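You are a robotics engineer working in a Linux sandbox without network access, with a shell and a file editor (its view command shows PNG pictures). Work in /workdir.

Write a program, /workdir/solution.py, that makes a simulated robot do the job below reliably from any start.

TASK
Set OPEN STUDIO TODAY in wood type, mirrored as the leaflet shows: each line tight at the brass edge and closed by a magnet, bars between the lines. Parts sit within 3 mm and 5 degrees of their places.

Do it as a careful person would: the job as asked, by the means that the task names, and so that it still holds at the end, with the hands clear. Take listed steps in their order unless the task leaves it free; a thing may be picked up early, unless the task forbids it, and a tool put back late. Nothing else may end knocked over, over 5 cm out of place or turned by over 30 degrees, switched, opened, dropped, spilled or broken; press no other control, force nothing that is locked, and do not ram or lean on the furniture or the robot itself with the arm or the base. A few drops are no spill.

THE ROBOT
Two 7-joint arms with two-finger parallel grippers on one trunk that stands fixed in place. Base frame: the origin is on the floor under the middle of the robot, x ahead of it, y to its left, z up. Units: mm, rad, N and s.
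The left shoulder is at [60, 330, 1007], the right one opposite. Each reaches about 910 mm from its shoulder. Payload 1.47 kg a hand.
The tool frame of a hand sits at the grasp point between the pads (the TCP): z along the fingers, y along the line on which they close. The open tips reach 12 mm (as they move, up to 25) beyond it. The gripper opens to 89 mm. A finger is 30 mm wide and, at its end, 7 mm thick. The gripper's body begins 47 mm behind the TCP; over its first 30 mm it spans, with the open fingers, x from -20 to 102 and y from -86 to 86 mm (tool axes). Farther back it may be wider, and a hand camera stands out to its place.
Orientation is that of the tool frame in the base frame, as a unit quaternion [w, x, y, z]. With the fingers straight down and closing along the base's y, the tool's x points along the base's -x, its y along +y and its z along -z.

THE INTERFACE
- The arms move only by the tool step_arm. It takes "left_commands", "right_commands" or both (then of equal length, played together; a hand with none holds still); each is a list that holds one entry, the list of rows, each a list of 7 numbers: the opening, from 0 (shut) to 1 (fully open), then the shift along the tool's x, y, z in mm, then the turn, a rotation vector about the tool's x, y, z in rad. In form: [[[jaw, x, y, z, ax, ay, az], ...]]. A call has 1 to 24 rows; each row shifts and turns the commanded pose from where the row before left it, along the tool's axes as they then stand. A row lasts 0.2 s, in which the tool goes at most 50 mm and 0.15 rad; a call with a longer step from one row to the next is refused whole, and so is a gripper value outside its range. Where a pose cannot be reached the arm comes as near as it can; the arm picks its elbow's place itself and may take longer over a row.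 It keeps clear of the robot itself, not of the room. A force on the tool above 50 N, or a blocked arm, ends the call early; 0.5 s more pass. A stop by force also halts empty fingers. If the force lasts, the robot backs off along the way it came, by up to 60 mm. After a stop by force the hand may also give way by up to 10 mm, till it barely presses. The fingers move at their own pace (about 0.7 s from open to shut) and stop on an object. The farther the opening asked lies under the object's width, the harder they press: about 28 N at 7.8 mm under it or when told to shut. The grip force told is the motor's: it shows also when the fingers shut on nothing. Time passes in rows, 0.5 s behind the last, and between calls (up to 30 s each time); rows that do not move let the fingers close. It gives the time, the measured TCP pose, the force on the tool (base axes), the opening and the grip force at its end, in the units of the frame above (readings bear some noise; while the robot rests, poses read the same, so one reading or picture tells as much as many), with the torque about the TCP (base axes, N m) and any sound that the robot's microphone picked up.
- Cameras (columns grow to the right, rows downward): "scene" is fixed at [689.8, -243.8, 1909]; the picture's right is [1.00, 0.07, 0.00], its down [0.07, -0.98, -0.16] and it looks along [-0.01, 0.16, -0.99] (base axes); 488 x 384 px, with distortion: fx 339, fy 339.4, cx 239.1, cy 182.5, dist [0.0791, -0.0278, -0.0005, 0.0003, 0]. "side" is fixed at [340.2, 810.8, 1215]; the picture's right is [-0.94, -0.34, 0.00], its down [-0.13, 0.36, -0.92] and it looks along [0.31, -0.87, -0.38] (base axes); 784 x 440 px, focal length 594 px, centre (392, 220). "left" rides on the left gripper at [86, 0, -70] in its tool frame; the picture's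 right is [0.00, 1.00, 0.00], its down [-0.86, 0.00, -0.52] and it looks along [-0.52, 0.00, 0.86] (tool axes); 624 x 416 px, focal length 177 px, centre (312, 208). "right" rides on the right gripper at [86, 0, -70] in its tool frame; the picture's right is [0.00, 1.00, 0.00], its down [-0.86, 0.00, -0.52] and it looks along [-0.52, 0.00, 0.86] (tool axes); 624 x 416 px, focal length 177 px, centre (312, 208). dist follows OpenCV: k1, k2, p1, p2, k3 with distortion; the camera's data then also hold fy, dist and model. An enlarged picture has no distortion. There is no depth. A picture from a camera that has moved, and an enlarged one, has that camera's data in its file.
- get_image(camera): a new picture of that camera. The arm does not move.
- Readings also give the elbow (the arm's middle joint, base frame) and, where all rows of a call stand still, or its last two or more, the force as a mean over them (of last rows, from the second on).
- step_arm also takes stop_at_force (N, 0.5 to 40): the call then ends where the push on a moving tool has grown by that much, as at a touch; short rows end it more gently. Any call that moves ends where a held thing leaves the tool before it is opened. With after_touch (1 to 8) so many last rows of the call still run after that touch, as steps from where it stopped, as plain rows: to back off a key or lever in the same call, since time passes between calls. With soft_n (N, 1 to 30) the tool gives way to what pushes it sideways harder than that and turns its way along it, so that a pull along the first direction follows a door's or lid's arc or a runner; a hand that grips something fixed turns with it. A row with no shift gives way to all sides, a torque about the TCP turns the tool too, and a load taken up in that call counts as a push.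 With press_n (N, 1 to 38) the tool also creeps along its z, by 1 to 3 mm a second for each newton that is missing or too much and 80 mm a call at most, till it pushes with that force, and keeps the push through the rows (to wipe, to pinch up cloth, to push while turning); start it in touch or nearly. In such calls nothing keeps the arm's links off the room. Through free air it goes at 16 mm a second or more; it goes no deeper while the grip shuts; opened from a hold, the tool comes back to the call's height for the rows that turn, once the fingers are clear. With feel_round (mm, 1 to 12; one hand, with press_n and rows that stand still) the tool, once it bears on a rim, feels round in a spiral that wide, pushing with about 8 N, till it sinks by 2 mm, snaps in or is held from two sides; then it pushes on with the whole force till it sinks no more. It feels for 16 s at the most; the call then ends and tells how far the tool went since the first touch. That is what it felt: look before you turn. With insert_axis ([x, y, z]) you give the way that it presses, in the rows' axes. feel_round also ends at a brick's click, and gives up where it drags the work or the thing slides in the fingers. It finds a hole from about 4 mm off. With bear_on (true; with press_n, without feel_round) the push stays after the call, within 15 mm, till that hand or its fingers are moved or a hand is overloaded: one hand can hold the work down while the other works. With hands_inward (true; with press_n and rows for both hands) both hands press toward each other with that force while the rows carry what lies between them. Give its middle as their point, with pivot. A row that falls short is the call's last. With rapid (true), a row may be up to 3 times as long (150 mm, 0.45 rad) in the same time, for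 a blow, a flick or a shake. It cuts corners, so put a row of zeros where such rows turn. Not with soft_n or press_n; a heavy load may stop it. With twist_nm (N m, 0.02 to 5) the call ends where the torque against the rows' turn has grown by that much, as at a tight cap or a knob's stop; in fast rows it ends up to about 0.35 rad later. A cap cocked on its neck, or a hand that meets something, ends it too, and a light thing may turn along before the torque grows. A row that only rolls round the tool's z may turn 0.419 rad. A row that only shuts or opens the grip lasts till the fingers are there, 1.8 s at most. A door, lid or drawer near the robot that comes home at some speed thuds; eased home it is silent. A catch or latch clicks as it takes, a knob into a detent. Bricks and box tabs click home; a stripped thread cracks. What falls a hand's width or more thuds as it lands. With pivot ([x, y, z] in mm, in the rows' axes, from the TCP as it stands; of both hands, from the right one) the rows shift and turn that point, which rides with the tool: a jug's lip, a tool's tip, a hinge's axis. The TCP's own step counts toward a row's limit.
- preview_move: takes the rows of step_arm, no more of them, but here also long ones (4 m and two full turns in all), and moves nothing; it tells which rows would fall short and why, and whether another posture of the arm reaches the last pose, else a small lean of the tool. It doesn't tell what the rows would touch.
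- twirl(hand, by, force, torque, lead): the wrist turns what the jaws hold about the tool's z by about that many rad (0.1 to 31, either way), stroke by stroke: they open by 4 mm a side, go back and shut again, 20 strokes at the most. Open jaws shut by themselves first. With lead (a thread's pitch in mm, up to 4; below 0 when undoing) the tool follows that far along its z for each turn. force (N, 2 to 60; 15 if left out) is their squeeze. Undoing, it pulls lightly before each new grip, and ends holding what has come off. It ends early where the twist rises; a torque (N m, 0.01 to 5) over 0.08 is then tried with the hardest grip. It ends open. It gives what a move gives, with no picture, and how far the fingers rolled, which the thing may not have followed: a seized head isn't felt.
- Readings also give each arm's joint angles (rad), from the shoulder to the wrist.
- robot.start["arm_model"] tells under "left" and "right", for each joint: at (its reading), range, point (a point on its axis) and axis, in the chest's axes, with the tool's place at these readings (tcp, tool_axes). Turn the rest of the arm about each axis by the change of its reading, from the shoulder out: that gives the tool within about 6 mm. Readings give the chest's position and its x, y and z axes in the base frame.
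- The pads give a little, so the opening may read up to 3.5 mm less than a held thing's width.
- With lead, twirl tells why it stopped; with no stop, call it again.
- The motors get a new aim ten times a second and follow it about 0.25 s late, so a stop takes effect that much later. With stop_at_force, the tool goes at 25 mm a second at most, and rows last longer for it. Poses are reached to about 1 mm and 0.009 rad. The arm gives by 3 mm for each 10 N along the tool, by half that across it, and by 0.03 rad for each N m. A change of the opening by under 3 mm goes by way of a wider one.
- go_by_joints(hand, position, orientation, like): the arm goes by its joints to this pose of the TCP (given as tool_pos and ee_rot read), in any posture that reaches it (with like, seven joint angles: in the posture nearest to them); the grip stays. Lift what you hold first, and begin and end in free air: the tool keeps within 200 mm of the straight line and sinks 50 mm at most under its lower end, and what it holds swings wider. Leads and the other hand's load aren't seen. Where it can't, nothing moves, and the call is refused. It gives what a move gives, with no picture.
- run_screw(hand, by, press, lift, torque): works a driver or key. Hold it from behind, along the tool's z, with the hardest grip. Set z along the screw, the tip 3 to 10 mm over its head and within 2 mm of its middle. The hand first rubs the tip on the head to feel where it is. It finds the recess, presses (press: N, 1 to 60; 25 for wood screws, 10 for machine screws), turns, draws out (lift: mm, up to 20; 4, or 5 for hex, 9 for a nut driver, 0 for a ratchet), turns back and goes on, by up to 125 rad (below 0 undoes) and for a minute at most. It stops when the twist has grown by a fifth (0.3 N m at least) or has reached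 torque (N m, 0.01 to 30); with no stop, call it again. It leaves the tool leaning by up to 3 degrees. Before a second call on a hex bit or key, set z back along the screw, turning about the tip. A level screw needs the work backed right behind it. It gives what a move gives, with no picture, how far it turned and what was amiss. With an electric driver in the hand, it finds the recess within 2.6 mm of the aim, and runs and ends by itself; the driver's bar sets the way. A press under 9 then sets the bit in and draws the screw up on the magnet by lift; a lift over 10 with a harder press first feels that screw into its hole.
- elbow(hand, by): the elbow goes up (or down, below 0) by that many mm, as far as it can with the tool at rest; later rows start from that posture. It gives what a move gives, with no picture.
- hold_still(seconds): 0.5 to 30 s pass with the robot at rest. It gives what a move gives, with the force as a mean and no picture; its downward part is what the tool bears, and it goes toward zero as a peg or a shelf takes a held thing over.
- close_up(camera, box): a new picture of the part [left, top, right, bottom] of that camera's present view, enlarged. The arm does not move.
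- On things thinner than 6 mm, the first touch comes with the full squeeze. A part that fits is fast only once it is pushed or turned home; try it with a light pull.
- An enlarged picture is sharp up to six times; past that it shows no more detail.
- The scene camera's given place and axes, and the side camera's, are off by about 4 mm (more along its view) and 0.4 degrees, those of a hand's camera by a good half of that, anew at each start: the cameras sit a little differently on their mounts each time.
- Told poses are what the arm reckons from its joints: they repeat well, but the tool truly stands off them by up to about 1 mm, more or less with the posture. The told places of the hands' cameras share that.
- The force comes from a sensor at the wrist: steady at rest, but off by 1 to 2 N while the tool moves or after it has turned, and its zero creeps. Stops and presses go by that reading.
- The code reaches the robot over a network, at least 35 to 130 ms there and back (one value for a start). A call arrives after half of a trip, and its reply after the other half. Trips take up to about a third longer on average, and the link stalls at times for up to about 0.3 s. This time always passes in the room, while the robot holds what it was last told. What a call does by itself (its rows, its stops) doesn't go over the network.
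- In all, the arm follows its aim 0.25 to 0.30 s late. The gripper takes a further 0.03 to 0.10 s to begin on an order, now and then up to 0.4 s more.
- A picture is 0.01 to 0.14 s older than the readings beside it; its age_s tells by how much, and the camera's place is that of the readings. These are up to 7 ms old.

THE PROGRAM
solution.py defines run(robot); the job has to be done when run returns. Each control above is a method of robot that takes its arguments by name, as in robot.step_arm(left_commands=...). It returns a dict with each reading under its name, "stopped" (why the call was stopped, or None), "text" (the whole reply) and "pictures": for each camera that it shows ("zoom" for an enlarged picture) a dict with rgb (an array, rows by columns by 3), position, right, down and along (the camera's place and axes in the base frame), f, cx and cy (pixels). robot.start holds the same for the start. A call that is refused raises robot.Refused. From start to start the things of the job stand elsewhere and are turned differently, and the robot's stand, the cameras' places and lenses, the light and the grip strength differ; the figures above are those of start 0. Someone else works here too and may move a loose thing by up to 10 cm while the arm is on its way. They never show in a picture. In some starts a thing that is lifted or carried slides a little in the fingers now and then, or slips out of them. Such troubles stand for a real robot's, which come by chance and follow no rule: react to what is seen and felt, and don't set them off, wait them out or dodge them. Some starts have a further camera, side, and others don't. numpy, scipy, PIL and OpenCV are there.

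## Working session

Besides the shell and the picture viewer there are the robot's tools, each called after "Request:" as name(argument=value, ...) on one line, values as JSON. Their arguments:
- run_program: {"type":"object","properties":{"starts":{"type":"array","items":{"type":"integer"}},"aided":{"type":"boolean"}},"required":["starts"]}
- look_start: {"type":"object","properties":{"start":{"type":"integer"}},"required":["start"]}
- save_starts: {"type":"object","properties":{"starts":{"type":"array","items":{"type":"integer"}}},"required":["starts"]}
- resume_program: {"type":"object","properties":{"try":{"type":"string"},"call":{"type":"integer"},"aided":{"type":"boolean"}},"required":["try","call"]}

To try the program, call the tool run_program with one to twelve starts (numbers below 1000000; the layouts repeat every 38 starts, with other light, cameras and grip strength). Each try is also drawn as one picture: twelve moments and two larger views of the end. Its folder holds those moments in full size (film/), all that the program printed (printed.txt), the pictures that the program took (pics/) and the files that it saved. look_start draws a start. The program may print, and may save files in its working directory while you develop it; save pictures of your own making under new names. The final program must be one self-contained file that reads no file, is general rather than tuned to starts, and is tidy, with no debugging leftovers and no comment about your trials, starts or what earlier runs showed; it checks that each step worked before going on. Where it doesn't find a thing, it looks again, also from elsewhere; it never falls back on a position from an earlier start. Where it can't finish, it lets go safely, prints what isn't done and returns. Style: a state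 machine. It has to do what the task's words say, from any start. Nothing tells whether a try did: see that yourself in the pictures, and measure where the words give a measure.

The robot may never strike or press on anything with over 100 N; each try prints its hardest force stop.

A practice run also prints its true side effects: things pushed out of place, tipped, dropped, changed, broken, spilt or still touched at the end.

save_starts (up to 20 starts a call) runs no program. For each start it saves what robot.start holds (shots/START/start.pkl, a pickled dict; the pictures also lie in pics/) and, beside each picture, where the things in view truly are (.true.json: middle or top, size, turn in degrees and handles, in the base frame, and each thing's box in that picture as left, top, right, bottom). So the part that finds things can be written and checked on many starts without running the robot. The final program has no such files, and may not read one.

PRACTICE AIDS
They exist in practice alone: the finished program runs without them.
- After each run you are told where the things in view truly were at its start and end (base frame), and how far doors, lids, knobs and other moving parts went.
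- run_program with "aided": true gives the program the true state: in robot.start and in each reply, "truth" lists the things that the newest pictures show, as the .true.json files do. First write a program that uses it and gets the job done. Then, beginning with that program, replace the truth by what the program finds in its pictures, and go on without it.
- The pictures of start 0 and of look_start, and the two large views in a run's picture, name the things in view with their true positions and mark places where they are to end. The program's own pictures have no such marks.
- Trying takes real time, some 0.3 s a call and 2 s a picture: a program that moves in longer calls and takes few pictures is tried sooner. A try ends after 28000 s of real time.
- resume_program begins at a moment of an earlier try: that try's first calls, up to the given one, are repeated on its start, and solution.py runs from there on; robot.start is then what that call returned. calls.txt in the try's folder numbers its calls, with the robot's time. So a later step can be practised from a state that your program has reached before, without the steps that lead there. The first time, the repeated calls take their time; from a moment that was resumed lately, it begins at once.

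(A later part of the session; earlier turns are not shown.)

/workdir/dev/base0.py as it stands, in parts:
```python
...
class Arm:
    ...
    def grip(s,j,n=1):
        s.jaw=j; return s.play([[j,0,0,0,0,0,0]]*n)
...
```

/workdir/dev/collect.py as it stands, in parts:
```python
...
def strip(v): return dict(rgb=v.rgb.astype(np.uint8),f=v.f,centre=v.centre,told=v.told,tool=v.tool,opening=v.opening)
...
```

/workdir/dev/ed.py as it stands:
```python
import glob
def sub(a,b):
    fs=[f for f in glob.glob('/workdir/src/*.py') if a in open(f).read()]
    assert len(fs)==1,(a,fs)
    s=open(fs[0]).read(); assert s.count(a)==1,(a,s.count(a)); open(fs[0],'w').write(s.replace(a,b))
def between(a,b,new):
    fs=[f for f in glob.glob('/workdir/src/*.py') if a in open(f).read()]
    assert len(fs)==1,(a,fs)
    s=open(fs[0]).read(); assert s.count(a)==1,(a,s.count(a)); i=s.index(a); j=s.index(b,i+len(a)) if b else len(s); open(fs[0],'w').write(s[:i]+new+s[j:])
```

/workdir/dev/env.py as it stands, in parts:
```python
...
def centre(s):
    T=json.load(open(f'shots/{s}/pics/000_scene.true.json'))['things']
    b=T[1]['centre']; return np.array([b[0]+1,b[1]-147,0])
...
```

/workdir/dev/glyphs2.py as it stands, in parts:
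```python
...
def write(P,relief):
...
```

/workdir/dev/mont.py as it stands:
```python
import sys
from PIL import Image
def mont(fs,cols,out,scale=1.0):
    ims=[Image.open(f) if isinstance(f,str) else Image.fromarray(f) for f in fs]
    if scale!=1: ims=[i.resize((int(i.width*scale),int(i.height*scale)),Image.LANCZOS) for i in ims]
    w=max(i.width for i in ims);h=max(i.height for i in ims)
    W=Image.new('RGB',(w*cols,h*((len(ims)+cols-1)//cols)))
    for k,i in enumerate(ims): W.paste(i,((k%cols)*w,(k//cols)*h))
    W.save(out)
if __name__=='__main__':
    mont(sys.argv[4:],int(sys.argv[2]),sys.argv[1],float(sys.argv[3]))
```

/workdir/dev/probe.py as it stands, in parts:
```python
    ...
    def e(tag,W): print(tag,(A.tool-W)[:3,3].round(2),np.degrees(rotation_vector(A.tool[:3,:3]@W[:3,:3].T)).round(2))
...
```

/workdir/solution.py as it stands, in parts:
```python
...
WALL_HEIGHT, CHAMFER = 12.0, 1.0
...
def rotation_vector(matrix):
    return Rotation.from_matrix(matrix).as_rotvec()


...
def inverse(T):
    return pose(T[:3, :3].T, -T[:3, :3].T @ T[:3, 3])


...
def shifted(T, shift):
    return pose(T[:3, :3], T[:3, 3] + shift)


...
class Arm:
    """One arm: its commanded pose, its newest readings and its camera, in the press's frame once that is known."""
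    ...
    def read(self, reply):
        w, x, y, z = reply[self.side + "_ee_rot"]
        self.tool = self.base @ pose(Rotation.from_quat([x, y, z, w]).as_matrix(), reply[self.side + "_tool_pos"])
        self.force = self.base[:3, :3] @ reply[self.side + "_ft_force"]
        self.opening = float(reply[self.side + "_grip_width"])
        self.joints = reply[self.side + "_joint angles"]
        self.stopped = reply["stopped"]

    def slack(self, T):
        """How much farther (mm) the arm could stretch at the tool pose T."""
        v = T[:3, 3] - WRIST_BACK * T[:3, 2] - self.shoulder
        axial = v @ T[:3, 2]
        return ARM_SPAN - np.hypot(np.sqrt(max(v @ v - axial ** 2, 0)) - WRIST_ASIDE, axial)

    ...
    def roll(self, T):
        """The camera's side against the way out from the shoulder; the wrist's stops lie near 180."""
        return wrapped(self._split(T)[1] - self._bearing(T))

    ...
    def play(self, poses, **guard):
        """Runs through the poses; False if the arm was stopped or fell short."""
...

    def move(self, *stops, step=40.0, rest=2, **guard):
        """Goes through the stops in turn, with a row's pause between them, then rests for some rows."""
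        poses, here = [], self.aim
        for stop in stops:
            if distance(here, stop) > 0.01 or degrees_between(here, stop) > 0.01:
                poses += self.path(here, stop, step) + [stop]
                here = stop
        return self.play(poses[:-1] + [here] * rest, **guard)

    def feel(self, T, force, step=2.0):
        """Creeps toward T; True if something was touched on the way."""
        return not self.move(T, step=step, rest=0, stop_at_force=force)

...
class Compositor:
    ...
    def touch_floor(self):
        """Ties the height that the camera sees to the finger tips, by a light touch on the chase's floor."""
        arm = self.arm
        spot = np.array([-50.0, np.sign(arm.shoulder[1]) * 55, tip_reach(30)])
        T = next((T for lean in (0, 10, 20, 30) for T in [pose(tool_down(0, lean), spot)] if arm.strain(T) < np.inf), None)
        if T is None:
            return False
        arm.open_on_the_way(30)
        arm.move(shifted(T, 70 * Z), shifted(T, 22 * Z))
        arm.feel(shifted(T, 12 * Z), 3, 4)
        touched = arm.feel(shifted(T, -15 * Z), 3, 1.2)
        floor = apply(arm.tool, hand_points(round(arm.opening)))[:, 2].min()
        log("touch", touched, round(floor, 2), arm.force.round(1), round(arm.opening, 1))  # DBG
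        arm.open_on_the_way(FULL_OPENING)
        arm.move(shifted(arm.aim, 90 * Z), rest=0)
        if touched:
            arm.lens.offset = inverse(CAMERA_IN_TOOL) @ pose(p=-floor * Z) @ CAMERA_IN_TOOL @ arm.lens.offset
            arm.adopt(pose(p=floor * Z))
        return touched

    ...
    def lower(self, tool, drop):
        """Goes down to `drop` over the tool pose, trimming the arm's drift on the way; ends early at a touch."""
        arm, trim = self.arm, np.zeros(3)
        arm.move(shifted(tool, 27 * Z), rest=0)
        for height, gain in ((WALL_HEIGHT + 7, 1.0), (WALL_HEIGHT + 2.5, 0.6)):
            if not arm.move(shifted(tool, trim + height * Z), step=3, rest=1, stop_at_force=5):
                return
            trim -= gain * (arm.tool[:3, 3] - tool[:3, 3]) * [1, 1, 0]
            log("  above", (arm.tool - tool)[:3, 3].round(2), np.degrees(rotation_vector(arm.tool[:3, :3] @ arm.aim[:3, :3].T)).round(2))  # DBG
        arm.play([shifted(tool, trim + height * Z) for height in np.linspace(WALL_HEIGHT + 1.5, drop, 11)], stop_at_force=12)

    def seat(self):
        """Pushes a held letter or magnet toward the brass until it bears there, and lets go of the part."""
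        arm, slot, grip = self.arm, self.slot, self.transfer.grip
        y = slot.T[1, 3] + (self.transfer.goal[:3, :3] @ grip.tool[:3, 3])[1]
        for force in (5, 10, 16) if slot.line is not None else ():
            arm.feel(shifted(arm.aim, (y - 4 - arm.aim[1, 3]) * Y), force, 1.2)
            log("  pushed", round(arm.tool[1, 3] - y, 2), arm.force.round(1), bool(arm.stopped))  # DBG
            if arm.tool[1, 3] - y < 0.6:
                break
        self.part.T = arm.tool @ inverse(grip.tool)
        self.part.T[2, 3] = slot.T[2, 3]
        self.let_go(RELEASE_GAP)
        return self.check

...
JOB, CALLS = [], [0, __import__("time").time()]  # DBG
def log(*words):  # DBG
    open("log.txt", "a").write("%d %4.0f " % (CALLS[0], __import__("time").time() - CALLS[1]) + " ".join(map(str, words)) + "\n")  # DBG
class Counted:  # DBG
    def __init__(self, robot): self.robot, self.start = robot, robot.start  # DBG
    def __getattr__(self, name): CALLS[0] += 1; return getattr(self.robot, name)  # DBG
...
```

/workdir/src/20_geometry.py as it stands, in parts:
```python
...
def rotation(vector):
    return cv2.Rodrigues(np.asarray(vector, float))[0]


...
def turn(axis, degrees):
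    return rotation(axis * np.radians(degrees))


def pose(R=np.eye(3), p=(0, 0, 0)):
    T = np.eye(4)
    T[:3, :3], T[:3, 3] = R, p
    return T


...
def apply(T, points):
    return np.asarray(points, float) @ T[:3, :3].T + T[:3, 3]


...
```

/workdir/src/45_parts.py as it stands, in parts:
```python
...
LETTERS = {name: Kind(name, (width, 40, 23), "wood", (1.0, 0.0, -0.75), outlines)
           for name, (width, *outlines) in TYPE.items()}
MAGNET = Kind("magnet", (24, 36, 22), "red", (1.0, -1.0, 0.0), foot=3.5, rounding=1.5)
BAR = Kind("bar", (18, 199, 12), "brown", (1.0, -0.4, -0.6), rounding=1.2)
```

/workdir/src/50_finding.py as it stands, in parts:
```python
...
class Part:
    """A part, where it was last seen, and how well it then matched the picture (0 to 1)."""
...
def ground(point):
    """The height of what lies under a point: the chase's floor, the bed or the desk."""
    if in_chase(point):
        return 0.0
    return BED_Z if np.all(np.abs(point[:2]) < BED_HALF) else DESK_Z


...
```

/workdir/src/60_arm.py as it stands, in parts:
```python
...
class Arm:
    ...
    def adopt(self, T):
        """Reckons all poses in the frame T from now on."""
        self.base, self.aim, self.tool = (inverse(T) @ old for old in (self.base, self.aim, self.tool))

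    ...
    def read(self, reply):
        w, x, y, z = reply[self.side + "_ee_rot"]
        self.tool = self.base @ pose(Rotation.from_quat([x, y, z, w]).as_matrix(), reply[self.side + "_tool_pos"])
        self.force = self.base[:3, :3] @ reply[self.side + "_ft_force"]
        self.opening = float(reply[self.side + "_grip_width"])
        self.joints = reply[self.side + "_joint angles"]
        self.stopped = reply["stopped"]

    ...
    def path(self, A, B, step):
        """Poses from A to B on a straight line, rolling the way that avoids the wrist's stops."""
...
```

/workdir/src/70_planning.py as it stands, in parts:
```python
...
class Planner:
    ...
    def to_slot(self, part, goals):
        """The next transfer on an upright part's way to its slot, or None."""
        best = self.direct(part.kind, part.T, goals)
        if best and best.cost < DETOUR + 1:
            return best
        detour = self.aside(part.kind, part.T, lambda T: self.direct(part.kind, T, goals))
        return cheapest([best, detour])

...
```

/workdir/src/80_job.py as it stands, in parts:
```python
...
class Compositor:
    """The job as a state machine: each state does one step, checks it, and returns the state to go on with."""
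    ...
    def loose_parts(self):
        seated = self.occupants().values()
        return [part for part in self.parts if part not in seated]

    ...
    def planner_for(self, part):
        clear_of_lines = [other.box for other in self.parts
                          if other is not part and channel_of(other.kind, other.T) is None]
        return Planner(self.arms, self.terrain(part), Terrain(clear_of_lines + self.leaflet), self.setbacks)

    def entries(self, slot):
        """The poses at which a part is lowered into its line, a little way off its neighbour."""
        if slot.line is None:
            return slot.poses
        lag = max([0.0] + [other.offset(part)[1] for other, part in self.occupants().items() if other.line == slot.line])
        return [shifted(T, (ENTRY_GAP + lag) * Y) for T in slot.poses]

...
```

```bash
cd /workdir && grep -h -i -E "short|line|reach|stopp" runs/00*/printed.txt runs/010*/printed.txt runs/013*/printed.txt | cut -c1-420 | sed -E 's/[-0-9.]+/#/g' | sort | uniq -c | sort -rn | head -12; grep -E "shut|above" runs/015_start31/log.txt | awk '{print}' | sed -n 1,200p | cut -c1-75 | awk 'NR%3==1' | head -40
```

```text
      5 STOP stopped in row # (right hand): the force on the tool changed by as much as was asked; the commanded pose now lies on the row's line, as far along as the tool got
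      4 # every row is in reach
      3 every row is in reach {'stopped': None, 'every row is in reach': '', 'truth': [{'name': 'spacing bar', 'centre': [#, #, #], 'size': [#, #, #], 'yaw': #, 'tilt': #, 'foot_top_z': [#, #]}, {'name': 'spacing bar', 'centre': [#, #, #], 'size': [#, #, #], 'yaw': #, 'tilt': #, 'foot_top_z': [#, #]}, {'name': 'letter o block', 'centre': [#, #, #], '
      2     # # # right hand would fall short: row #, # (row #: joint # at its end (# is at the shoulder); short by # mm and # rad; another posture of the arm reaches the last pose)
      2     # # # right hand would fall short: row # (row #: the arm would meet the robot's body; short by # mm and # rad; another posture of the arm reaches the last pose)
      2     # # # right hand would fall short: row # (row #: joint #, # at its end (# is at the shoulder); short by # mm and # rad; another posture of the arm reaches the last pose)
      1 right hand would fall short: row # (row #: joint # at its end (# is at the shoulder); short by # mm and # rad; another posture of the arm reaches the last pose) {'stopped': None, 'right hand would fall short': 'row # (row #: joint # at its end (# is at the shoulder); short by # mm and # rad; another posture of the arm reaches the last pose)', 'truth': [{'name': 'spacing bar', 'centre': [#, #, #
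      1 dict_keys(['stopped', 'text', 'right hand would fall short', 'truth', 'pictures'])
      1 # right hand would fall short: row # (row #: joint #, # at its end (# is at the shoulder); short by # mm and # rad; no clear posture reaches the last pose from here; it does with the tool turned by [#, #, #] rad about the base axes)
      1   File "solution#py", line #, in zoom
      1   File "solution#py", line #, in run
      1   File "<frozen runpy>", line #, in _run_module_as_main
73  243   shut 18.1 of 18.0 [-2.1 -0.4 -0.3] [-0.2  0.1 -0.4]
90  297   shut 18.1 of 18.0 [-1.   0.3 -1.8] [-0.2 -0.1  0.1]
107  347   shut 40.1 of 40.0 [ 1.   0.9 -2.2] [ 0.2 -0.   0.1]
127  412   shut 40.1 of 40.0 [-0.8  0.4 -2.7] [ 0.2 -0.1 -0.3]
147  484   shut 40.1 of 40.0 [-3.1  0.2 -3.2] [ 0.1 -0.   0.1]
166  555   shut 40.1 of 40.0 [ 0.7  0.5 -2.2] [0.2 0.3 0.1]
187  629   shut 35.9 of 36.0 [ 1.8  1.2 -4.7] [ 0.1 -0.5  0.2]
205  696   shut 35.9 of 36.0 [-0.1  0.  -0.6] [-0.3 -1.1  0.5]
224  758   above [ 0.32 -0.3  12.35] [0.55 0.03 0.45]
243  818   above [-0.39  0.62 12.57] [ 0.21 -0.15  0.2 ]
262  879   above [ 0.29 -0.47 12.6 ] [ 0.37 -0.36  0.45]
281  947   above [ 0.05 -0.03 13.38] [ 0.3  -0.19  0.58]
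300 1017   above [ 0.25  0.14 14.66] [0.59 0.17 0.49]
321 1095   above [-0.81 -0.23 16.47] [-0.43 -0.33  0.06]
341 1169   above [-0.18 -0.54 15.87] [-0.49 -0.18  0.05]
361 1241   above [-0.02  0.   11.25] [ 0.31 -0.05  0.56]
382 1318   above [-0.   -0.29 18.94] [-0.53 -0.21  0.1 ]
395 1353   above [ 2.01 -1.38 24.37] [-1.   -0.14  0.05]
403 1376   above [-0.49 -0.11 20.47] [-0.61 -0.29  0.17]
424 1452   shut 40.1 of 40.0 [-3.6  0.6  5.5] [0.3 0.1 0.3]
453 1557   above [ 2.33 -0.94 14.44] [ 0.95 -0.07  0.85]
472 1628   shut 40.1 of 40.0 [-3.2 -0.   5.7] [-0.2 -0.1 -0.2]
496 1724   shut 40.1 of 40.0 [ 0.  -0.  -0.5] [-0.1  0.2  0.1]
532 1880   above [ 0.02  0.58 19.85] [ 0.27 -0.1   0.46]
552 1949   above [ 1.45 -2.34 24.52] [-0.92 -0.16  0.24]
560 1971   above [ 0.31  0.3  20.05] [-0.83 -0.31 -0.16]
573 2011   above [-0.18 -3.03 24.72] [-0.93 -0.46  0.12]
581 2036   above [ 0.65 -0.39 20.42] [-0.93 -0.29  0.24]
603 2127   above [-0.39 -0.34 19.27] [-1.   -0.64  0.1 ]
616 2165   above [ 0.28  1.07 16.22] [ 0.11 -0.1   0.06]
636 2245   above [ 0.88 -0.67 19.88] [ 0.55 -0.04 -0.11]
```

```bash
cd /workdir && cat > dev/kin.py <<'E'
import numpy as np,pickle
class Kin:
    def __init__(s,m):
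        s.at=np.array(m['at']); s.range=np.array(m['range']); s.point=np.array(m['point'])+[0,0,1007]; s.axis=np.array(m['axis']); s.axis/=np.linalg.norm(s.axis,axis=1,keepdims=True)
        s.T0=pose(np.array(m['tool_axes']).T,np.array(m['tcp'])+[0,0,1007])
    def fk(s,q):
        T=np.eye(4); P=[];A=[]
        for p,a,d in zip(s.point,s.axis,np.subtract(q,s.at)):
            P.append(apply(T,p)); A.append(T[:3,:3]@a); R=rotation(a*d); T=T@pose(R,p-R@p)
        return T@s.T0,np.array(P),np.array(A)
    def swivel(s,q):
        T,P,A=s.fk(q); n=P[5]-P[0]; n/=np.linalg.norm(n); e=P[3]-P[0]; e-=n*(e@n); u=Z-n*n[2]; u/=np.linalg.norm(u); l=np.cross(u,n)
        return np.degrees(np.arctan2(e@l,e@u))*np.sign(P[0][1])
E
cat > dev/t4.py <<'E'
exec(open('dev/lib.py').read()); exec(open('dev/kin.py').read())
import json,time
from env import centre
st=pickle.load(open('shots/8/start.pkl','rb')); K={s:Kin(st['arm_model'][s]) for s in('left','right')}
for s,q in (('left',st['left_joint angles']),('right',st['right_joint angles']),('left',[3.056,-1.377,-1.606,1.539,-1.382,1.454,-0.051]),('right',[-0.66,0.607,1.192,2.213,-0.777,0.819,-0.552]),('right',[-2.95,0.838,2.093,2.887,-0.866,0.977,2.702]),('left',[-2.95,0.838,2.093,2.887,-0.866,0.977,2.702])):
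    T,P,A=K[s].fk(q); print(s,T[:3,3],T[:3,2],P[3],round(K[s].swivel(q)))
class R: pass
out={}
for s in (31,8,0,27,10,2):
    st=pickle.load(open(f'shots/{s}/start.pkl','rb')); r=R(); r.start=st
    C=Compositor(r); c=centre(s); th={}
    for cam in ('scene','side','left','right'):
        f=f'shots/{s}/pics/000_{cam}.true.json'
        if os.path.exists(f):
            for t in json.load(open(f))['things']: th[(t['name'],tuple(t['centre']))]=t
    c=np.array([round((c[0]-27)/50)*50+27,round((c[1]+5)/50)*50-5,762.])
    for a in C.arms: a.adopt(pose(p=c))
    C.leaflet=[(np.eye(4),(118+b,26,-12),(130+b,454,-12+min(1.5*(b+10),260))) for b in range(0,200,10)]
    for t in th.values():
        n=t['name']; k=BAR if 'bar' in n else MAGNET if 'magnet' in n else LETTERS[n.split()[1].upper()]
        if t['tilt']>3: continue
        p=np.array(t['centre'])-c; p[2]=ground(p)+k.high[2]
        C.parts.append(Part(k,pose(turn(Z,t['yaw']+(90 if k is BAR else 0)),p),1))
    L=[]
    for slot in C.slots:
        cand=[p for p in C.loose_parts() if p.kind is slot.kind]
        pl=[x for x in [(C.planner_for(p).to_slot(p,C.entries(slot)),p) for p in cand] if x[0]]
        if not pl: C.parts.append(Part(slot.kind,slot.T,1)); continue
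        tr,p=min(pl,key=lambda x:x[0].cost)
        L.append((tr.arm.side,pose(p=c)@p.T@tr.grip.tool,pose(p=c)@tr.goal@tr.grip.tool)); p.T=slot.T
    out[s]=L; print(s,c,len(L))
pickle.dump(out,open('dev/poses.pkl','wb'))
E
python dev/t4.py; cat dev/probe.py | head -30
```

```text
left [ 468.22   256.78  1010.682] [-0.001  0.001 -1.   ] [  97.142  466.696 1268.787] 35
right [ 422.643 -188.148 1058.733] [ 0. -0. -1.] [  83.583 -446.023 1280.083] 30
left [ 482.404 -124.954  827.692] [ 0.017 -0.087 -0.996] [ 351.287  302.298 1061.627] 81
right [ 471.012 -105.471  807.049] [ 0.011  0.028 -1.   ] [ 234.589 -403.573 1236.573] 32
right [ 256.859 -498.449  827.433] [ 0.008  0.015 -1.   ] [-127.818 -412.892 1222.535] 43
left [256.816 498.237 827.335] [ 0.008 -0.015 -1.   ] [-127.902  412.784 1222.501] 43
31 [ 327. -155.  762.] 15
8 [ 527. -105.  762.] 16
0 [ 677. -105.  762.] 16
27 [ 377. -105.  762.] 16
10 [527. -55. 762.] 15
2 [627. -55. 762.] 15

def run(robot):
    np.set_printoptions(suppress=True,precision=2)
    A,L=Arm(robot,'right'),Arm(robot,'left'); JOB.append(Compositor(robot))
    def e(tag,W): print(tag,(A.tool-W)[:3,3].round(2),np.degrees(rotation_vector(A.tool[:3,:3]@W[:3,:3].T)).round(2))
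    L.move(L.rest_pose)
    for p,yaw in (((550,-110,850),-90),((690,-160,850),90),((400,-60,850),90)):
        W=pose(tool_down(yaw),p)
        A.move(shifted(W,(-80,-150,20)),shifted(W,20*Z),rest=3); e('arrive',shifted(W,20*Z))
        A.move(W,step=5,rest=2); e('down',W)
        for k in range(2): A.play([A.aim]*3); e(' wait',W)
        for k in range(3):
            A.move(W@inverse(A.tool)@A.aim,rest=2); e(' corr',W)
        for k in range(1,5):
            A.move(shifted(A.aim,-4*Z),step=1.2,rest=0,stop_at_force=9); e(' feel',shifted(W,-4*k*Z))
        W=shifted(W,-16*Z)
        for k in range(1,5):
            A.move(shifted(A.aim,-.3*X),rest=1); e(' -x.3',W)
        for k in range(1,3):
            A.move(shifted(A.aim,-3*Y),step=1.2,rest=0,stop_at_force=9); e(' -y3',shifted(W,-3*k*Y))
```

```bash
cd /workdir && python - <<'E'
import pickle
print([(round(st['left_joint angles'][1],1),round(st['right_joint angles'][1],1)) for s in range(38) for st in [pickle.load(open(f'shots/{s}/start.pkl','rb'))]])
E
python - <<'E'
exec(open('dev/ed.py').read())
sub('''        return self.play(poses[:-1] + [here] * rest, **guard)
''','''        arrived = self.play(poses[:-1] + [here] * rest, **guard)
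        if arrived and rest:
            self.trim(trim)
        return arrived

    def trim(self, share):
        """Takes a share of the gap to the free-standing tool as an error of the reckoned aim; later moves make up for it."""
        if np.linalg.norm(self.force) < 3:
            gap = inverse(self.aim) @ self.tool
            self.aim = self.aim @ pose(rotation(0.7 * share * rotation_vector(gap[:3, :3])), share * gap[:3, 3])
''')
sub('def move(self, *stops, step=40.0, rest=2, **guard):','def move(self, *stops, step=40.0, rest=2, trim=0.8, **guard):')
sub('''    def feel(self, T, force''','''    def face_forward(self):
        """Brings the shoulder into the posture in which its first joint's stop lies behind the robot."""
        a, b, c, *wrist = self.joints
        if b < 0:
            x, y, z, w = Rotation.from_matrix((inverse(self.base) @ self.tool)[:3, :3]).as_quat()
            like = [float(q) for q in (a - np.pi * np.sign(a), -b, c - np.pi * np.sign(c), *wrist)]
            try:
                self.read(self.robot.go_by_joints(hand=self.side, orientation=[float(q) for q in (w, x, y, z)], like=like,
                                                  position=apply(inverse(self.base), self.tool[:3, 3]).tolist()))
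            except self.robot.Refused as refusal:
                print("The {} arm keeps its posture: {}".format(self.side, refusal))
            self.aim = self.tool
            log("  faced", self.side, self.joints)  # DBG

    def feel(self, T, force''')
between('''        arm, trim = self.arm, np.zeros(3)''','''    def seat(self):''','''        arm = self.arm
        arm.move(shifted(tool, 27 * Z), rest=0)
        for height, trim in ((WALL_HEIGHT + 7, 1.0), (WALL_HEIGHT + 2.5, 0.6)):
            if not arm.move(shifted(tool, height * Z), step=3, rest=1, trim=trim, stop_at_force=5):
                return
            log("  above", (arm.tool - tool)[:3, 3].round(2), np.degrees(rotation_vector(arm.tool[:3, :3] @ tool[:3, :3].T)).round(2))  # DBG
        arm.play([shifted(tool, height * Z) for height in np.linspace(WALL_HEIGHT + 1.5, drop, 11)], stop_at_force=12)

''')
sub('''    def __init__(self, robot): self.robot, self.start = robot, robot.start  # DBG''','''    def __init__(self, robot): self.robot, self.start, self.Refused = robot, robot.start, robot.Refused  # DBG''')
sub('''        self.stopped = reply["stopped"]
''','''        self.stopped = reply["stopped"]
        open("steps.txt", "a").write("%d %s %s %s %s %s | %s\\n" % (CALLS[0], self.side, (inverse(self.base) @ self.tool)[:3, 3].round(1), self.joints, self.force.round(1), self.opening, " / ".join(l for l in reply["text"].splitlines() if not l.startswith(("left_", "right_", "chest", "time")))))  # DBG
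''')
E
cat > dev/probe.py <<'E'

def run(robot):
    import pickle
    robot = Counted(robot); np.set_printoptions(suppress=True,precision=2)
    A={s:Arm(robot,s) for s in('right','left')}; P=pickle.load(open('/workdir/dev/poses.pkl','rb'))
    for a in A.values():
        a.move(shifted(a.aim,max(0,1052-a.aim[2,3])*Z),a.rest_pose); a.face_forward()
    cur=None
    for s,L in P.items():
        for side,T1,T2 in L:
            a=A[side]
            if cur not in (None,a): cur.move(shifted(cur.aim,40*Z),cur.rest_pose)
            cur=a
            for T in (T1,T2):
                T=shifted(T,55*Z); ok=a.move(T,rest=3)
                print(s,side,CALLS[0],ok,T[:3,3].round(),(a.tool-T)[:3,3].round(1),a.joints,round(a.slack(T)),round(a.roll(T)))
E
cat src/*.py dev/probe.py > solution.py
```

```text
[(-0.4, -0.6), (-0.6, -0.4), (-0.5, -0.1), (-0.6, -0.1), (-0.5, -0.2), (-1.0, -0.1), (-0.7, -0.3), (-0.6, -0.1), (-0.6, -0.5), (-0.4, 0.1), (-0.5, -0.1), (-0.6, -0.2), (-0.3, 0.2), (-0.5, -0.1), (-0.7, -0.2), (-0.5, -0.4), (-1.0, -0.2), (-0.4, -0.6), (-0.6, -0.3), (-0.6, -0.3), (-0.2, -0.7), (-0.5, -0.1), (-0.3, -0.2), (-0.4, -0.0), (-0.7, -0.0), (-0.7, -0.3), (-1.0, -0.2), (-0.4, -0.2), (-0.8, -0.0), (-0.6, -0.4), (-0.4, -0.3), (-0.6, -0.3), (-0.6, -0.4), (-0.6, -0.5), (-0.5, -0.5), (-0.7, -0.1), (-0.5, -0.2), (-0.2, -0.5)]
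```

Request:
run_program(starts=[0])

```text
start 0: the program ran to its end; ended at 986 s after 285 calls; force stops 2, the hardest at 56 N; side effects: none; picture: runs/016_start0/film.png
truly, at the start (base frame, mm): spacing bar middle [677.0, -252.0, 764.0], turned 0.0 degrees; spacing bar middle [677.0, 42.0, 764.0], turned 0.0 degrees; letter o block middle [691.0, 321.0, 762.0], turned 6.0 degrees; letter p block middle [823.0, -164.0, 762.0], turned -153.0 degrees; letter e block middle [605.0, 98.0, 770.0], turned -90.0 degrees; letter n block middle [650.0, -297.0, 770.0], turned 115.0 degrees; red block magnet middle [761.0, 228.0, 769.0], turned -68.0 degrees; letter s block middle [859.0, -329.0, 762.0], turned -56.0 degrees; letter t block middle [579.0, 150.0, 770.0], turned 23.0 degrees; letter u block middle [844.0, -521.0, 762.0], turned -97.0 degrees; letter d block middle [662.0, 104.0, 770.0], turned 98.0 degrees; letter i block middle [645.0, -501.0, 762.0], turned 101.0 degrees; letter o block middle [583.0, 207.0, 770.0], turned 171.0 degrees; red block magnet middle [749.0, -426.0, 769.0], turned -90.0 degrees; letter t block middle [660.0, 167.0, 770.0], turned 156.0 degrees; letter o block middle [769.0, -358.0, 770.0], turned 32.0 degrees
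truly, at the end (base frame, mm): spacing bar middle [677.0, -252.0, 764.0], turned 0.0 degrees; spacing bar middle [677.0, 42.0, 764.0], turned 0.0 degrees; letter o block middle [691.0, 321.0, 762.0], turned 6.0 degrees; letter p block middle [823.0, -164.0, 762.0], turned -153.0 degrees; letter e block middle [605.0, 98.0, 770.0], turned -90.0 degrees; letter n block middle [650.0, -297.0, 770.0], turned 115.0 degrees; red block magnet middle [761.0, 228.0, 769.0], turned -68.0 degrees; letter s block middle [859.0, -329.0, 762.0], turned -56.0 degrees; letter t block middle [579.0, 150.0, 770.0], turned 23.0 degrees; letter u block middle [844.0, -521.0, 762.0], turned -97.0 degrees; letter d block middle [662.0, 104.0, 770.0], turned 98.0 degrees; letter i block middle [645.0, -501.0, 762.0], turned 101.0 degrees; letter o block middle [583.0, 207.0, 770.0], turned 171.0 degrees; red block magnet middle [749.0, -426.0, 769.0], turned -90.0 degrees; letter t block middle [660.0, 167.0, 770.0], turned 156.0 degrees; letter o block middle [769.0, -358.0, 770.0], turned 32.0 degrees
.22, -0.86, 1.248, -0.841] 59 72
2 right 256 True [ 783. -253.  843.] [ 0.6 -0.4 -0.4] [-0.176, 1.185, 0.592, 0.682, -0.298, 1.297, 1.854] 8 -100
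2 right 257 True [686. -59. 855.] [ 0.  -1.  -0.5] [-0.126, 0.92, 0.735, 1.26, -0.368, 1.042, 2.094] 60 -108
2 right 258 True [ 716. -387.  852.] [ 0.7 -0.7 -0. ] [-0.735, 1.009, 1.03, 1.312, -0.82, 1.206, -0.457] 74 49
2 right 259 True [686. -30. 856.] [ 0.1 -0.6 -0. ] [-0.063, 1.159, 1.075, 0.988, -0.883, 1.368, -0.81] 33 66
2 right 260 True [ 777. -359.  842.] [ 0.6 -0.5 -0.3] [-0.372, 1.045, 0.716, 1.019, -0.791, 1.178, 1.033] 36 -42
2 right 261 True [ 627. -122.  854.] [ 0.4 -0.9 -0.4] [-0.099, 0.738, 0.7, 1.475, -0.644, 1.227, 2.318] 96 -114
2 left 264 True [667. 379. 842.] [0.5 1.  0.6] [2.183, -1.635, -1.319, 1.649, -1.798, 1.813, -1.663] 141 -134
2 left 266 False [ 627. -100.  854.] [ 2.5 42.3  0. ] [3.063, -1.41, -1.571, 1.122, -1.365, 1.508, 2.279] 32 124
2 right 268 True [ 618. -496.  840.] [ 1.4 -1.2 -0.1] [-0.62, 0.552, 0.393, 1.709, -0.257, 0.932, 1.044] 136 -50
2 right 269 False [627. -83. 852.] [ 20.9 -71.4  -5.7] [-0.353, 0.827, 0.864, 1.487, -0.572, 1.138, -0.637] 99 66
2 left 271 False [555. 270. 848.] [-11.9   7.7 -19. ] [1.965, -1.318, -1.527, 2.086, -1.328, 1.431, 2.513] 217 97
2 left 272 False [627. -56. 852.] [-7.  27.3 -1.6] [3.06, -1.347, -1.639, 1.147, -1.339, 1.595, 2.634] 32 124
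2 right 275 True [ 718. -433.  840.] [4.8 2.3 5.8] [-0.579, 0.949, 0.747, 1.182, -0.654, 1.223, -1.716] 54 115
2 right 276 False [627. -31. 852.] [  25.6 -102.2   -8.6] [-0.269, 0.813, 0.808, 1.48, -0.597, 1.1, -0.949] 77 62
2 left 278 True [627. 211. 848.] [-1.2 -0.4  0.9] [2.384, -1.342, -1.545, 1.642, -1.342, 1.578, 2.463] 138 102
2 left 279 False [627. -18. 852.] [14.2 24.3  0.3] [2.915, -1.365, -1.611, 1.236, -1.316, 1.51, 2.621] 53 122
2 left 280 False [699. 271. 850.] [ -2.7 -27.9  26.4] [2.604, -1.286, -1.613, 1.237, -1.368, 1.689, 2.224] 76 95
2 left 281 False [627.   8. 854.] [5.1 5.8 5.4] [2.923, -1.337, -1.613, 1.241, -1.318, 1.574, 2.616] 65 120
2 left 282 False [615. 124. 848.] [  9.2 -35.   -3. ] [2.836, -1.382, -1.562, 1.25, -1.337, 1.763, 0.473] 125 -68
2 left 283 False [ 568. -126.  852.] [ 41.8 161.3  -3.8] [2.875, -1.381, -1.559, 1.306, -1.339, 1.672, 1.121] 35 132
2 left 284 False [578. 341. 840.] [-1.6 -9.9  7.8] [1.993, -1.347, -1.485, 1.927, -1.356, 1.578, 1.909] 200 64
2 left 285 False [ 568. -105.  852.] [ 10.1 133.5   1.7] [2.728, -1.311, -1.585, 1.578, -1.297, 1.501, 2.653] 49 131
```

```bash
cd /workdir; grep -E "faced|halt" runs/016_start0/log.txt | cut -c1-210 | head -30; head -4 runs/016_start0/printed.txt | cut -c1-200; cat > dev/t5.py <<'E'
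exec(open('dev/lib.py').read()); exec(open('dev/kin.py').read())
import re
st=pickle.load(open('shots/0/start.pkl','rb')); K={s:Kin(st['arm_model'][s]) for s in('left','right')}
last={}
for l in open(sys.argv[1]):
    m=re.match(r'(\d+) (\w+) \[(.*?)\] \[(.*?)\]',l); n,s=int(m[1]),m[2]; q=np.array(eval(m[4]))
    br='B' if q[1]>0 else 'A'
    if last.get(s)!=br: print(n,s,br,m[3],q,round(K[s].swivel(q)),l.split('|')[1][:150].strip())
    last[s]=br
E
python dev/t5.py runs/016_start0/steps.txt
```

```text
3   19   faced right [-2.833, 0.648, 2.506, 2.283, -0.367, 1.412, 1.058]
6   33   faced left [-0.124, -0.52, -0.321, 2.293, -0.164, 1.347, 0.85]
84  469   halt: None [-3.5 19.5  0.1] 10.7 [3.061, -1.318, -1.611, 1.407, -1.312, 1.571, 2.705] 79 133
85  471   halt: None [ 173.5 -586.2 -172.6] 9.3 [3.061, -1.299, -1.602, 1.4, -1.297, 1.585, 2.7] 269 40
87  487   halt: None [ 64.2 -20.3  -2.2] 77.8 [-0.468, 1.176, 1.384, 1.475, -1.131, 1.461, 1.459] 163 22
88  489   halt: stopped in row 3 (left hand): the force on the tool passed its limit at 50 N (the readings are from after the stop) (hand on the other arm); the commanded pose is now the measured one [ 271.1  3
89  493   halt: None [  2.5 -10.8   7.7] 5.0 [2.054, -1.337, -1.388, 2.309, -1.337, 1.503, 2.714] 292 106
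101  562   halt: None [ 8.3 27.1 -0.5] 4.1 [3.063, -1.337, -1.581, 1.524, -1.33, 1.489, -0.056] 102 -42
102  563   halt: None [ 127.5 -624.8 -163.3] 155.5 [3.063, -1.309, -1.559, 1.51, -1.304, 1.513, -0.056] 269 40
103  567   halt: None [-124.  -213.7   75. ] 27.3 [-0.953, 0.7, 1.496, 2.0, -0.834, 1.115, 1.351] 38 -33
111  614   halt: None [-6.8 11.   4.6] 2.0 [-2.382, 0.887, 2.327, 2.276, -0.616, 1.56, 1.288] 267 -36
138  757   halt: None [-0.9 48.9 -1.4] 12.0 [3.06, -1.417, -1.583, 0.983, -1.361, 1.515, -0.456] 9 -60
141  772   halt: None [ 9.1 33.3 -0.9] 2.7 [3.063, -1.412, -1.595, 0.93, -1.321, 1.51, 2.473] 21 118
143  780   halt: None [ 31.3 199.6  -2.3] 68.9 [3.058, -1.403, -1.569, 0.925, -1.304, 1.73, 1.241] 11 128
145  790   halt: None [-6.  79.6 -0.2] 22.3 [3.063, -1.401, -1.593, 1.122, -1.253, 1.485, 2.225] 24 127
146  792   halt: None [ 263.  -567.9 -171.9] 12.1 [3.063, -1.365, -1.62, 1.117, -1.21, 1.48, 2.217] 269 40
223 1202   halt: None [ 5.9 21.3  0.2] 0.2 [3.063, -1.316, -1.618, 1.382, -1.314, 1.573, 2.871] 80 133
224 1203   halt: None [ 184.6 -580.6 -172.6] 20.3 [3.061, -1.299, -1.607, 1.372, -1.299, 1.588, 2.864] 269 40
226 1214   halt: None [-18.1 -79.7  -2.7] 49.6 [-0.951, 1.08, 1.559, 2.093, -1.108, 1.279, 0.367] 187 62
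227 1215   halt: None [ 157.7  337.2 -175.7] 110.2 [-0.939, 1.072, 1.583, 2.065, -1.077, 1.333, 0.368] 269 -40
231 1242   halt: None [-9.  19.   6.8] 4.0 [-0.047, 1.031, 0.899, 1.148, -0.824, 1.292, 3.023] 46 -153
266 1453   halt: None [ 2.5 42.3  0. ] 19.6 [3.063, -1.41, -1.571, 1.122, -1.365, 1.508, 2.279] 32 124
267 1454   halt: None [ 280.5 -556.1 -174.4] 8.5 [3.063, -1.365, -1.618, 1.117, -1.302, 1.487, 2.271] 269 40
269 1468   halt: stopped in row 22 (right hand): the arm was blocked (hand on the other arm); the commanded pose is now the measured one [ 20.9 -71.4  -5.7] 19.9 [-0.353, 0.827, 0.864, 1.487, -0.572, 1.138, -0.
271 1483   halt: None [-11.9   7.7 -19. ] 3.9 [1.965, -1.318, -1.527, 2.086, -1.328, 1.431, 2.513] 217 97
272 1487   halt: None [-7.  27.3 -1.6] 0.4 [3.06, -1.347, -1.639, 1.147, -1.339, 1.595, 2.634] 32 124
273 1488   halt: None [ 270.3 -526.8 -175.9] 20.2 [3.061, -1.332, -1.632, 1.138, -1.326, 1.609, 2.628] 269 40
276 1505   halt: None [  25.6 -102.2   -8.6] 2.2 [-0.269, 0.813, 0.808, 1.48, -0.597, 1.1, -0.949] 77 62
277 1507   halt: None [ 288.5  349.9 -184.2] 154.3 [-0.269, 0.806, 0.808, 1.482, -0.593, 1.107, -0.946] 271 -36
279 1516   halt: None [14.2 24.3  0.3] 6.3 [2.915, -1.365, -1.611, 1.236, -1.316, 1.51, 2.621] 53 122
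The left arm keeps its posture: it found no way there; nothing moved
31 right 8 True [327.  -8. 841.] [-0.1 -1.  -2.1] [-0.602, 0.648, 1.532, 2.346, -0.817, 0.963, -1.665] 297 130
31 right 9 True [ 356. -155.  845.] [ 0.4  0.4 -0.9] [-1.442, 0.518, 1.948, 2.618, -0.654, 0.848, -0.545] 368 59
31 right 10 True [ 325. -302.  849.] [-0.  -0.3 -0.5] [-1.965, 0.443, 2.053, 2.592, -0.351, 1.157, 0.405] 352 -5
0 right A  490.4 -211.5  996.2 [ 1.812 -0.571 -1.292  2.03  -0.564  1.328 -2.424] 38 
0 left A  452.4  265.4 1083.9 [ 1.124 -0.412 -0.771  1.977 -0.284  1.471 -2.716] 23 
3 right B  349.3 -499.7 1038.2 [-2.833  0.648  2.506  2.283 -0.367  1.412  1.058] 31 
32 left B  328.9 -153.3  853.5 [ 0.785  0.368  0.284  1.944 -0.079  0.768 -0.468] 6 left joints allow a turn about the tool's z of: [3.142, -4.189]
33 left A  347.9  471.3 1031.2 [-0.131 -0.564 -0.258  2.353 -0.136  1.339  0.785] 12 left joints allow a turn about the tool's z of: [5.061, -3.84]
40 left B  327.1 -116.3  853.  [ 0.972  0.26   0.049  2.084  0.047  0.721 -0.586] 1 left joints allow a turn about the tool's z of: [2.618, -3.84]
41 left A 398.9 172.8 852.4 [ 0.609 -0.159 -0.208  2.585  0.068  0.679 -1.222] 2 left joints allow a turn about the tool's z of: [1.92, -4.363]
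42 left B 326.6 -90.2 855.5 [ 0.935  0.192  0.056  2.169  0.058  0.707 -0.623] 1 left joints allow a turn about the tool's z of: [2.443, -3.84]
43 left A  349.7  475.1 1031.1 [-0.035 -0.569 -0.34   2.344 -0.18   1.344  0.815] 15 left joints allow a turn about the tool's z of: [5.061, -3.84]
45 right A 348.9 185.  848.5 [-1.672 -0.614  2.594  1.627  0.454  1.051  0.986] -18 right joints allow a turn about the tool's z of: [2.269, -4.189]
46 right B  269.4 -223.7  852.2 [-1.981  0.813  2.443  2.92  -0.644  1.061 -0.552] 32 right joints allow a turn about the tool's z of: [3.84, -2.967]
50 left B  268.1 -201.   852.6 [ 0.956  0.375  0.239  1.958 -0.037  0.66  -0.37 ] 5 left joints allow a turn about the tool's z of: [3.316, -4.014]
51 left A  347.6  470.  1030.3 [-0.066 -0.576 -0.305  2.354 -0.164  1.344  0.812] 14 left joints allow a turn about the tool's z of: [5.061, -3.84]
53 right A  527.8 -253.   839.7 [-2.058 -0.332  2.189  2.183  0.38   0.801 -0.11 ] -16 right joints allow a turn about the tool's z of: [3.665, -3.142]
62 left B 483.6 155.8 849.8 [ 0.628  0.115 -0.267  2.285  0.169  0.719 -1.285] -2 left joints allow a turn about the tool's z of: [1.745, -4.363]
65 left A  358.9  473.2 1030.6 [ 0.281 -0.616 -0.567  2.314 -0.312  1.377  0.972] 27 left joints allow a turn about the tool's z of: [5.061, -2.443]
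67 right B  550.7 -529.3  839.4 [-1.002  0.442  0.67   1.96  -0.354  0.857 -1.051] 16 right joints allow a turn about the tool's z of: [4.363, -2.443]
79 right A  356.9 -484.4 1032.3 [-1.463 -0.714  0.726  2.288  0.456  1.447  0.175] -38 right joints allow a turn about the tool's z of: [3.84, -3.665]
86 right B  689.9 -132.9  840.8 [ 0.218  0.791  0.126  1.262 -0.094  1.096  2.449] 5 right joints allow a turn about the tool's z of: [0.698, -5.934]
148 right A  406.1 -106.3  846.1 [-1.765  0.     2.339  2.424 -0.002  0.717  2.136] 0 right joints allow a turn about the tool's z of: [0.873, -5.061] / stops so far: 1, the hardest at 50 N
151 right B  347.7 -105.3  844.4 [-1.817  0.187  2.468  2.592 -0.176  0.7   -0.78 ] 7 right joints allow a turn about the tool's z of: [3.84, -2.967] / stops so far: 1, the hardest at 50 N
152 right A  537.6 -283.3  839.8 [-2.19  -0.332  2.253  2.159  0.367  0.805 -1.187] -15 right joints allow a turn about the tool's z of: [4.712, -2.094] / stops so far: 1, the hardest at 50 N
153 right B  435.8 -176.3  852.2 [-1.845  0.056  2.232  2.443 -0.07   0.728 -1.131] 3 right joints allow a turn about the tool's z of: [4.189, -1.92] / stops so far: 1, the hardest at 50 N
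154 right A  466.  -495.5  839.2 [-2.435 -0.206  2.039  2.328  0.281  0.738  0.29 ] -11 right joints allow a turn about the tool's z of: [3.316, -3.491] / stops so far: 1, the hardest at 50 N
156 right B  351.2 -501.4 1035.7 [-2.424  0.892  2.292  2.25  -0.625  1.576  1.311] 55 right joints allow a turn about the tool's z of: [2.094, -5.061] / stops so far: 1, the hardest at 50 N
193 left B  320.2 -158.4  852.3 [ 1.351  0.38  -0.305  1.927  0.209  0.794 -0.518] -7 left joints allow a turn about the tool's z of: [2.793, -4.014] / stops so far: 1, the hardest at 50 N
195 left A 279.9 298.8 840.2 [ 0.6   -0.723 -0.555  2.96  -0.41   0.958  0.513] 23 left joints allow a turn about the tool's z of: [4.189, -3.665] / stops so far: 1, the hardest at 50 N
196 left B  318.7 -153.   853.6 [ 1.112  0.34  -0.051  1.963  0.091  0.764  2.574] -1 left joints allow a turn about the tool's z of: [6.283, -0.524] / stops so far: 1, the hardest at 50 N
197 left A  350.6  500.4 1036.8 [ 0.613 -0.812 -0.808  2.26  -0.55   1.518  1.239] 48 left joints allow a turn about the tool's z of: [5.061, -2.269] / stops so far: 1, the hardest at 50 N
201 left B 529.6  92.1 843.2 [ 0.99   0.733 -0.782  1.55   0.586  1.447  0.068] -29 left joints allow a turn about the tool's z of: [3.316, -3.142] / stops so far: 1, the hardest at 50 N
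212 left A  351.2  499.7 1037.8 [ 0.876 -1.042 -0.874  2.232 -0.737  1.693  1.44 ] 68 left joints allow a turn about the tool's z of: [5.061, -2.094] / stops so far: 1, the hardest at 50 N
262 right A  352.5 -502.4 1037.7 [-0.826 -0.487  0.236  2.283  0.113  1.34   0.576] -9 right joints allow a turn about the tool's z of: [3.665, -5.061] / stops so far: 1, the hardest at 50 N
268 right B  619.8 -497.4  839.8 [-0.62   0.552  0.393  1.709 -0.257  0.932  1.044] 12 right joints allow a turn about the tool's z of: [2.269, -4.538] / stops so far: 1, the hardest at 50 N
270 right A  354.2 -501.4 1040.8 [-1.187 -0.578  0.518  2.283  0.271  1.361  0.405] -23 right joints allow a turn about the tool's z of: [3.665, -3.84] / stops so far: 2, the hardest at 50 N
274 right B  708.3 -433.4  853.1 [-0.621  0.892  0.75   1.267 -0.625  1.203 -1.597] 32 right joints allow a turn about the tool's z of: [5.061, -1.571] / stops so far: 2, the hardest at 50 N
```

```bash
cd /workdir && cat > dev/t5.py <<'E'
exec(open('dev/lib.py').read()); exec(open('dev/kin.py').read())
import re
st=pickle.load(open('shots/0/start.pkl','rb')); K={s:Kin(st['arm_model'][s]) for s in('left','right')}
for l in open(sys.argv[1]):
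    m=re.match(r'(\d+) (\w+) \[(.*?)\] \[(.*?)\]',l); n,s=int(m[1]),m[2]; q=np.array(eval(m[4]))
    if s==sys.argv[2] and int(sys.argv[3])<=n<=int(sys.argv[4]): print(n,np.array(m[3].split(),float).round().astype(int),q.round(2),round(K[s].swivel(q)))
E
python dev/t5.py runs/016_start0/steps.txt left 0 85; echo; python dev/t5.py runs/016_start0/steps.txt right 79 135; grep -E "^8[45] " runs/016_start0/steps.txt | cut -c1-600
```

```text
0 [ 452  265 1084] [ 1.12 -0.41 -0.77  1.98 -0.28  1.47 -2.72] 23
4 [ 382  426 1052] [ 0.27 -0.55 -0.43  2.25 -0.22  1.4  -0.22] 19
5 [ 350  500 1038] [-0.12 -0.52 -0.32  2.29 -0.16  1.35  0.85] 13
31 [286 169 850] [ 0.55 -0.56  0.12  2.93  0.01  0.7   0.68] -4
32 [ 329 -153  854] [ 0.78  0.37  0.28  1.94 -0.08  0.77 -0.47] 6
33 [ 348  471 1031] [-0.13 -0.56 -0.26  2.35 -0.14  1.34  0.78] 12
34 [ 349  500 1038] [-0.17 -0.52 -0.29  2.3  -0.14  1.34  0.83] 12
39 [312 265 840] [ 0.4  -0.63 -0.18  3.   -0.17  0.68  0.13] 7
40 [ 327 -116  853] [ 0.97  0.26  0.05  2.08  0.05  0.72 -0.59] 1
41 [399 173 852] [ 0.61 -0.16 -0.21  2.58  0.07  0.68 -1.22] 2
42 [327 -90 856] [ 0.94  0.19  0.06  2.17  0.06  0.71 -0.62] 1
43 [ 350  475 1031] [-0.04 -0.57 -0.34  2.34 -0.18  1.34  0.82] 15
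44 [ 351  500 1037] [-0.08 -0.52 -0.36  2.29 -0.18  1.35  0.87] 15
49 [364 280 842] [ 0.27 -0.43 -0.08  2.9  -0.25  0.55  0.8 ] 2
50 [ 268 -201  853] [ 0.96  0.38  0.24  1.96 -0.04  0.66 -0.37] 5
51 [ 348  470 1030] [-0.07 -0.58 -0.3   2.35 -0.16  1.34  0.81] 14
52 [ 351  499 1036] [-0.11 -0.52 -0.33  2.3  -0.17  1.34  0.86] 14
62 [484 156 850] [ 0.63  0.12 -0.27  2.28  0.17  0.72 -1.28] -2
63 [484 156 850] [ 0.63  0.11 -0.27  2.28  0.17  0.72 -1.28] -2
64 [ 586 -125  854] [ 0.79  0.88 -0.17  1.08  0.22  1.13 -0.97] -8
65 [ 359  473 1031] [ 0.28 -0.62 -0.57  2.31 -0.31  1.38  0.97] 27
66 [ 349  500 1037] [ 0.22 -0.61 -0.58  2.29 -0.33  1.39  1.02] 27
81 [438 352 878] [ 1.26 -0.58 -1.26  2.46 -0.67  1.   -1.29] 34
82 [461 315 839] [ 1.62 -0.65 -1.54  2.4  -0.83  0.96 -1.84] 38
83 [509   8 849] [ 2.91 -0.67 -2.12  1.82 -0.67  1.03  1.51] 33
84 [524 -86 852] [ 3.06 -1.32 -1.61  1.41 -1.31  1.57  2.7 ] 79
85 [524 -86 864] [ 3.06 -1.3  -1.6   1.4  -1.3   1.58  2.7 ] 78

79 [ 357 -484 1032] [-1.46 -0.71  0.73  2.29  0.46  1.45  0.18] -38
80 [ 349 -501 1038] [-1.51 -0.7   0.72  2.27  0.44  1.46  0.25] -38
86 [ 690 -133  841] [ 0.22  0.79  0.13  1.26 -0.09  1.1   2.45] 5
87 [ 624 -111  847] [-0.47  1.18  1.38  1.48 -1.13  1.46  1.46] 67
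88 [ 621 -115  873] [-0.47  1.13  1.4   1.46 -1.07  1.49  1.43] 65
96 [600 104 844] [ 0.09  1.36  1.45  1.03 -1.3   1.51 -0.46] 78
97 [ 469 -176  850] [-1.08  1.31  1.71  2.25 -1.26  1.44 -0.39] 79
98 [ 352 -482 1030] [-2.23  1.08  2.28  2.28 -0.75  1.69  1.39] 69
99 [ 347 -497 1036] [-2.27  1.06  2.28  2.25 -0.74  1.7   1.46] 69
103 [ 551 -172  918] [-0.95  0.7   1.5   2.   -0.83  1.12  1.35] 43
104 [ 706 -105  844] [-0.32  1.27  1.31  1.12 -1.08  1.38 -0.83] 68
105 [ 674 -250  842] [-0.62  1.03  1.18  1.47 -1.    1.31  0.67] 53
106 [ 647 -103  841] [-0.26  0.93  0.98  1.42 -0.82  1.23  2.39] 42
107 [ 768 -356  854] [-0.52  1.22  1.16  0.94 -1.05  1.39 -0.23] 60
108 [ 734 -176  852] [-0.3   1.24  1.23  0.98 -1.06  1.45 -0.97] 64
109 [ 823 -163  844] [-0.22  1.32  1.16  0.84 -1.17  1.1   0.08] 63
110 [ 734 -152  854] [-0.43  1.33  1.38  1.06 -1.01  1.34 -0.99] 74
111 [ 360 -474 1036] [-2.38  0.89  2.33  2.28 -0.62  1.56  1.29] 54
115 [ 651 -298  850] [-0.65  0.74  0.94  1.66 -0.76  1.09  1.66] 33
116 [ 735 -107  855] [-0.09  1.27  1.16  0.76 -0.99  1.48 -0.99] 62
117 [ 735 -107  855] [-0.09  1.27  1.16  0.76 -0.99  1.48 -0.99] 62
118 [ 749 -428  854] [-0.53  1.18  1.07  0.93 -1.12  1.49 -1.3 ] 55
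119 [ 736 -108  858] [-0.08  1.16  0.91  0.82 -0.69  1.35  1.84] 47
120 [735 -80 858] [-0.02  1.18  0.87  0.77 -0.64  1.34  2.09] 45
121 [ 855 -330  841] [-0.52  1.38  1.18  0.87 -0.97  0.92 -0.4 ] 65
122 [ 677 -270  849] [-0.93  1.36  1.46  1.48 -0.87  1.23 -1.15] 77
123 [567 146 852] [ 0.18  1.05  1.02  1.24 -1.01  1.17  0.81] 48
124 [ 676 -149  856] [-0.11  0.88  0.73  1.24 -0.72  1.32  2.24] 32
125 [ 841 -519  840] [-0.68  1.23  0.89  0.99 -1.02  0.74  0.26] 47
126 [ 678 -270  848] [-0.92  1.3   1.39  1.48 -0.79  1.19 -1.18] 72
127 [663  80 853] [ 0.21  1.12  0.72  0.87 -0.42  1.18  1.99] 37
128 [662  95 853] [ 0.29  1.16  0.68  0.75 -0.4   1.23  2.11] 36
129 [676 -92 857] [ 0.04  1.04  0.85  1.   -0.91  1.52 -0.7 ] 41
130 [677 -99 857] [ 0.03  1.04  0.85  1.   -0.92  1.53 -0.82] 41
131 [ 651 -511  842] [-0.71  0.7   0.54  1.52 -0.39  1.03  1.3 ] 19
132 [ 650 -511  841] [-0.71  0.7   0.54  1.52 -0.39  1.03  1.3 ] 19
133 [677 -81 854] [-0.15  1.05  1.    1.16 -0.85  1.35 -0.82] 48
134 [677 -81 854] [-0.16  1.05  1.    1.16 -0.85  1.34 -0.82] 48
135 [ 366 -484 1032] [-2.55  0.73  2.36  2.27 -0.49  1.46  1.11] 41
84 left [523.5 -86.5 852. ] [3.061, -1.318, -1.611, 1.407, -1.312, 1.571, 2.705] [ 0.8 -0.2 -0.1] 88.7 | left hand out of reach, approached as far as the arm can: row 8 (row 8: joint 1 at its end (1 is at the shoulder); short by 7.0 mm and 0.052 rad) / left joints allow a turn about the tool's z of: [5.76, -0.349]
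85 left [523.5 -86.2 864.4] [3.061, -1.299, -1.602, 1.4, -1.297, 1.585, 2.7] [ 0.1 -0.6  0.5] 88.7 | left hand out of reach, approached as far as the arm can: row 1 (row 1: joint 1 at its end (1 is at the shoulder); short by 27.0 mm and 0.0 rad) / left joints allow a turn about the tool's z of: [5.76, -0.349]
```

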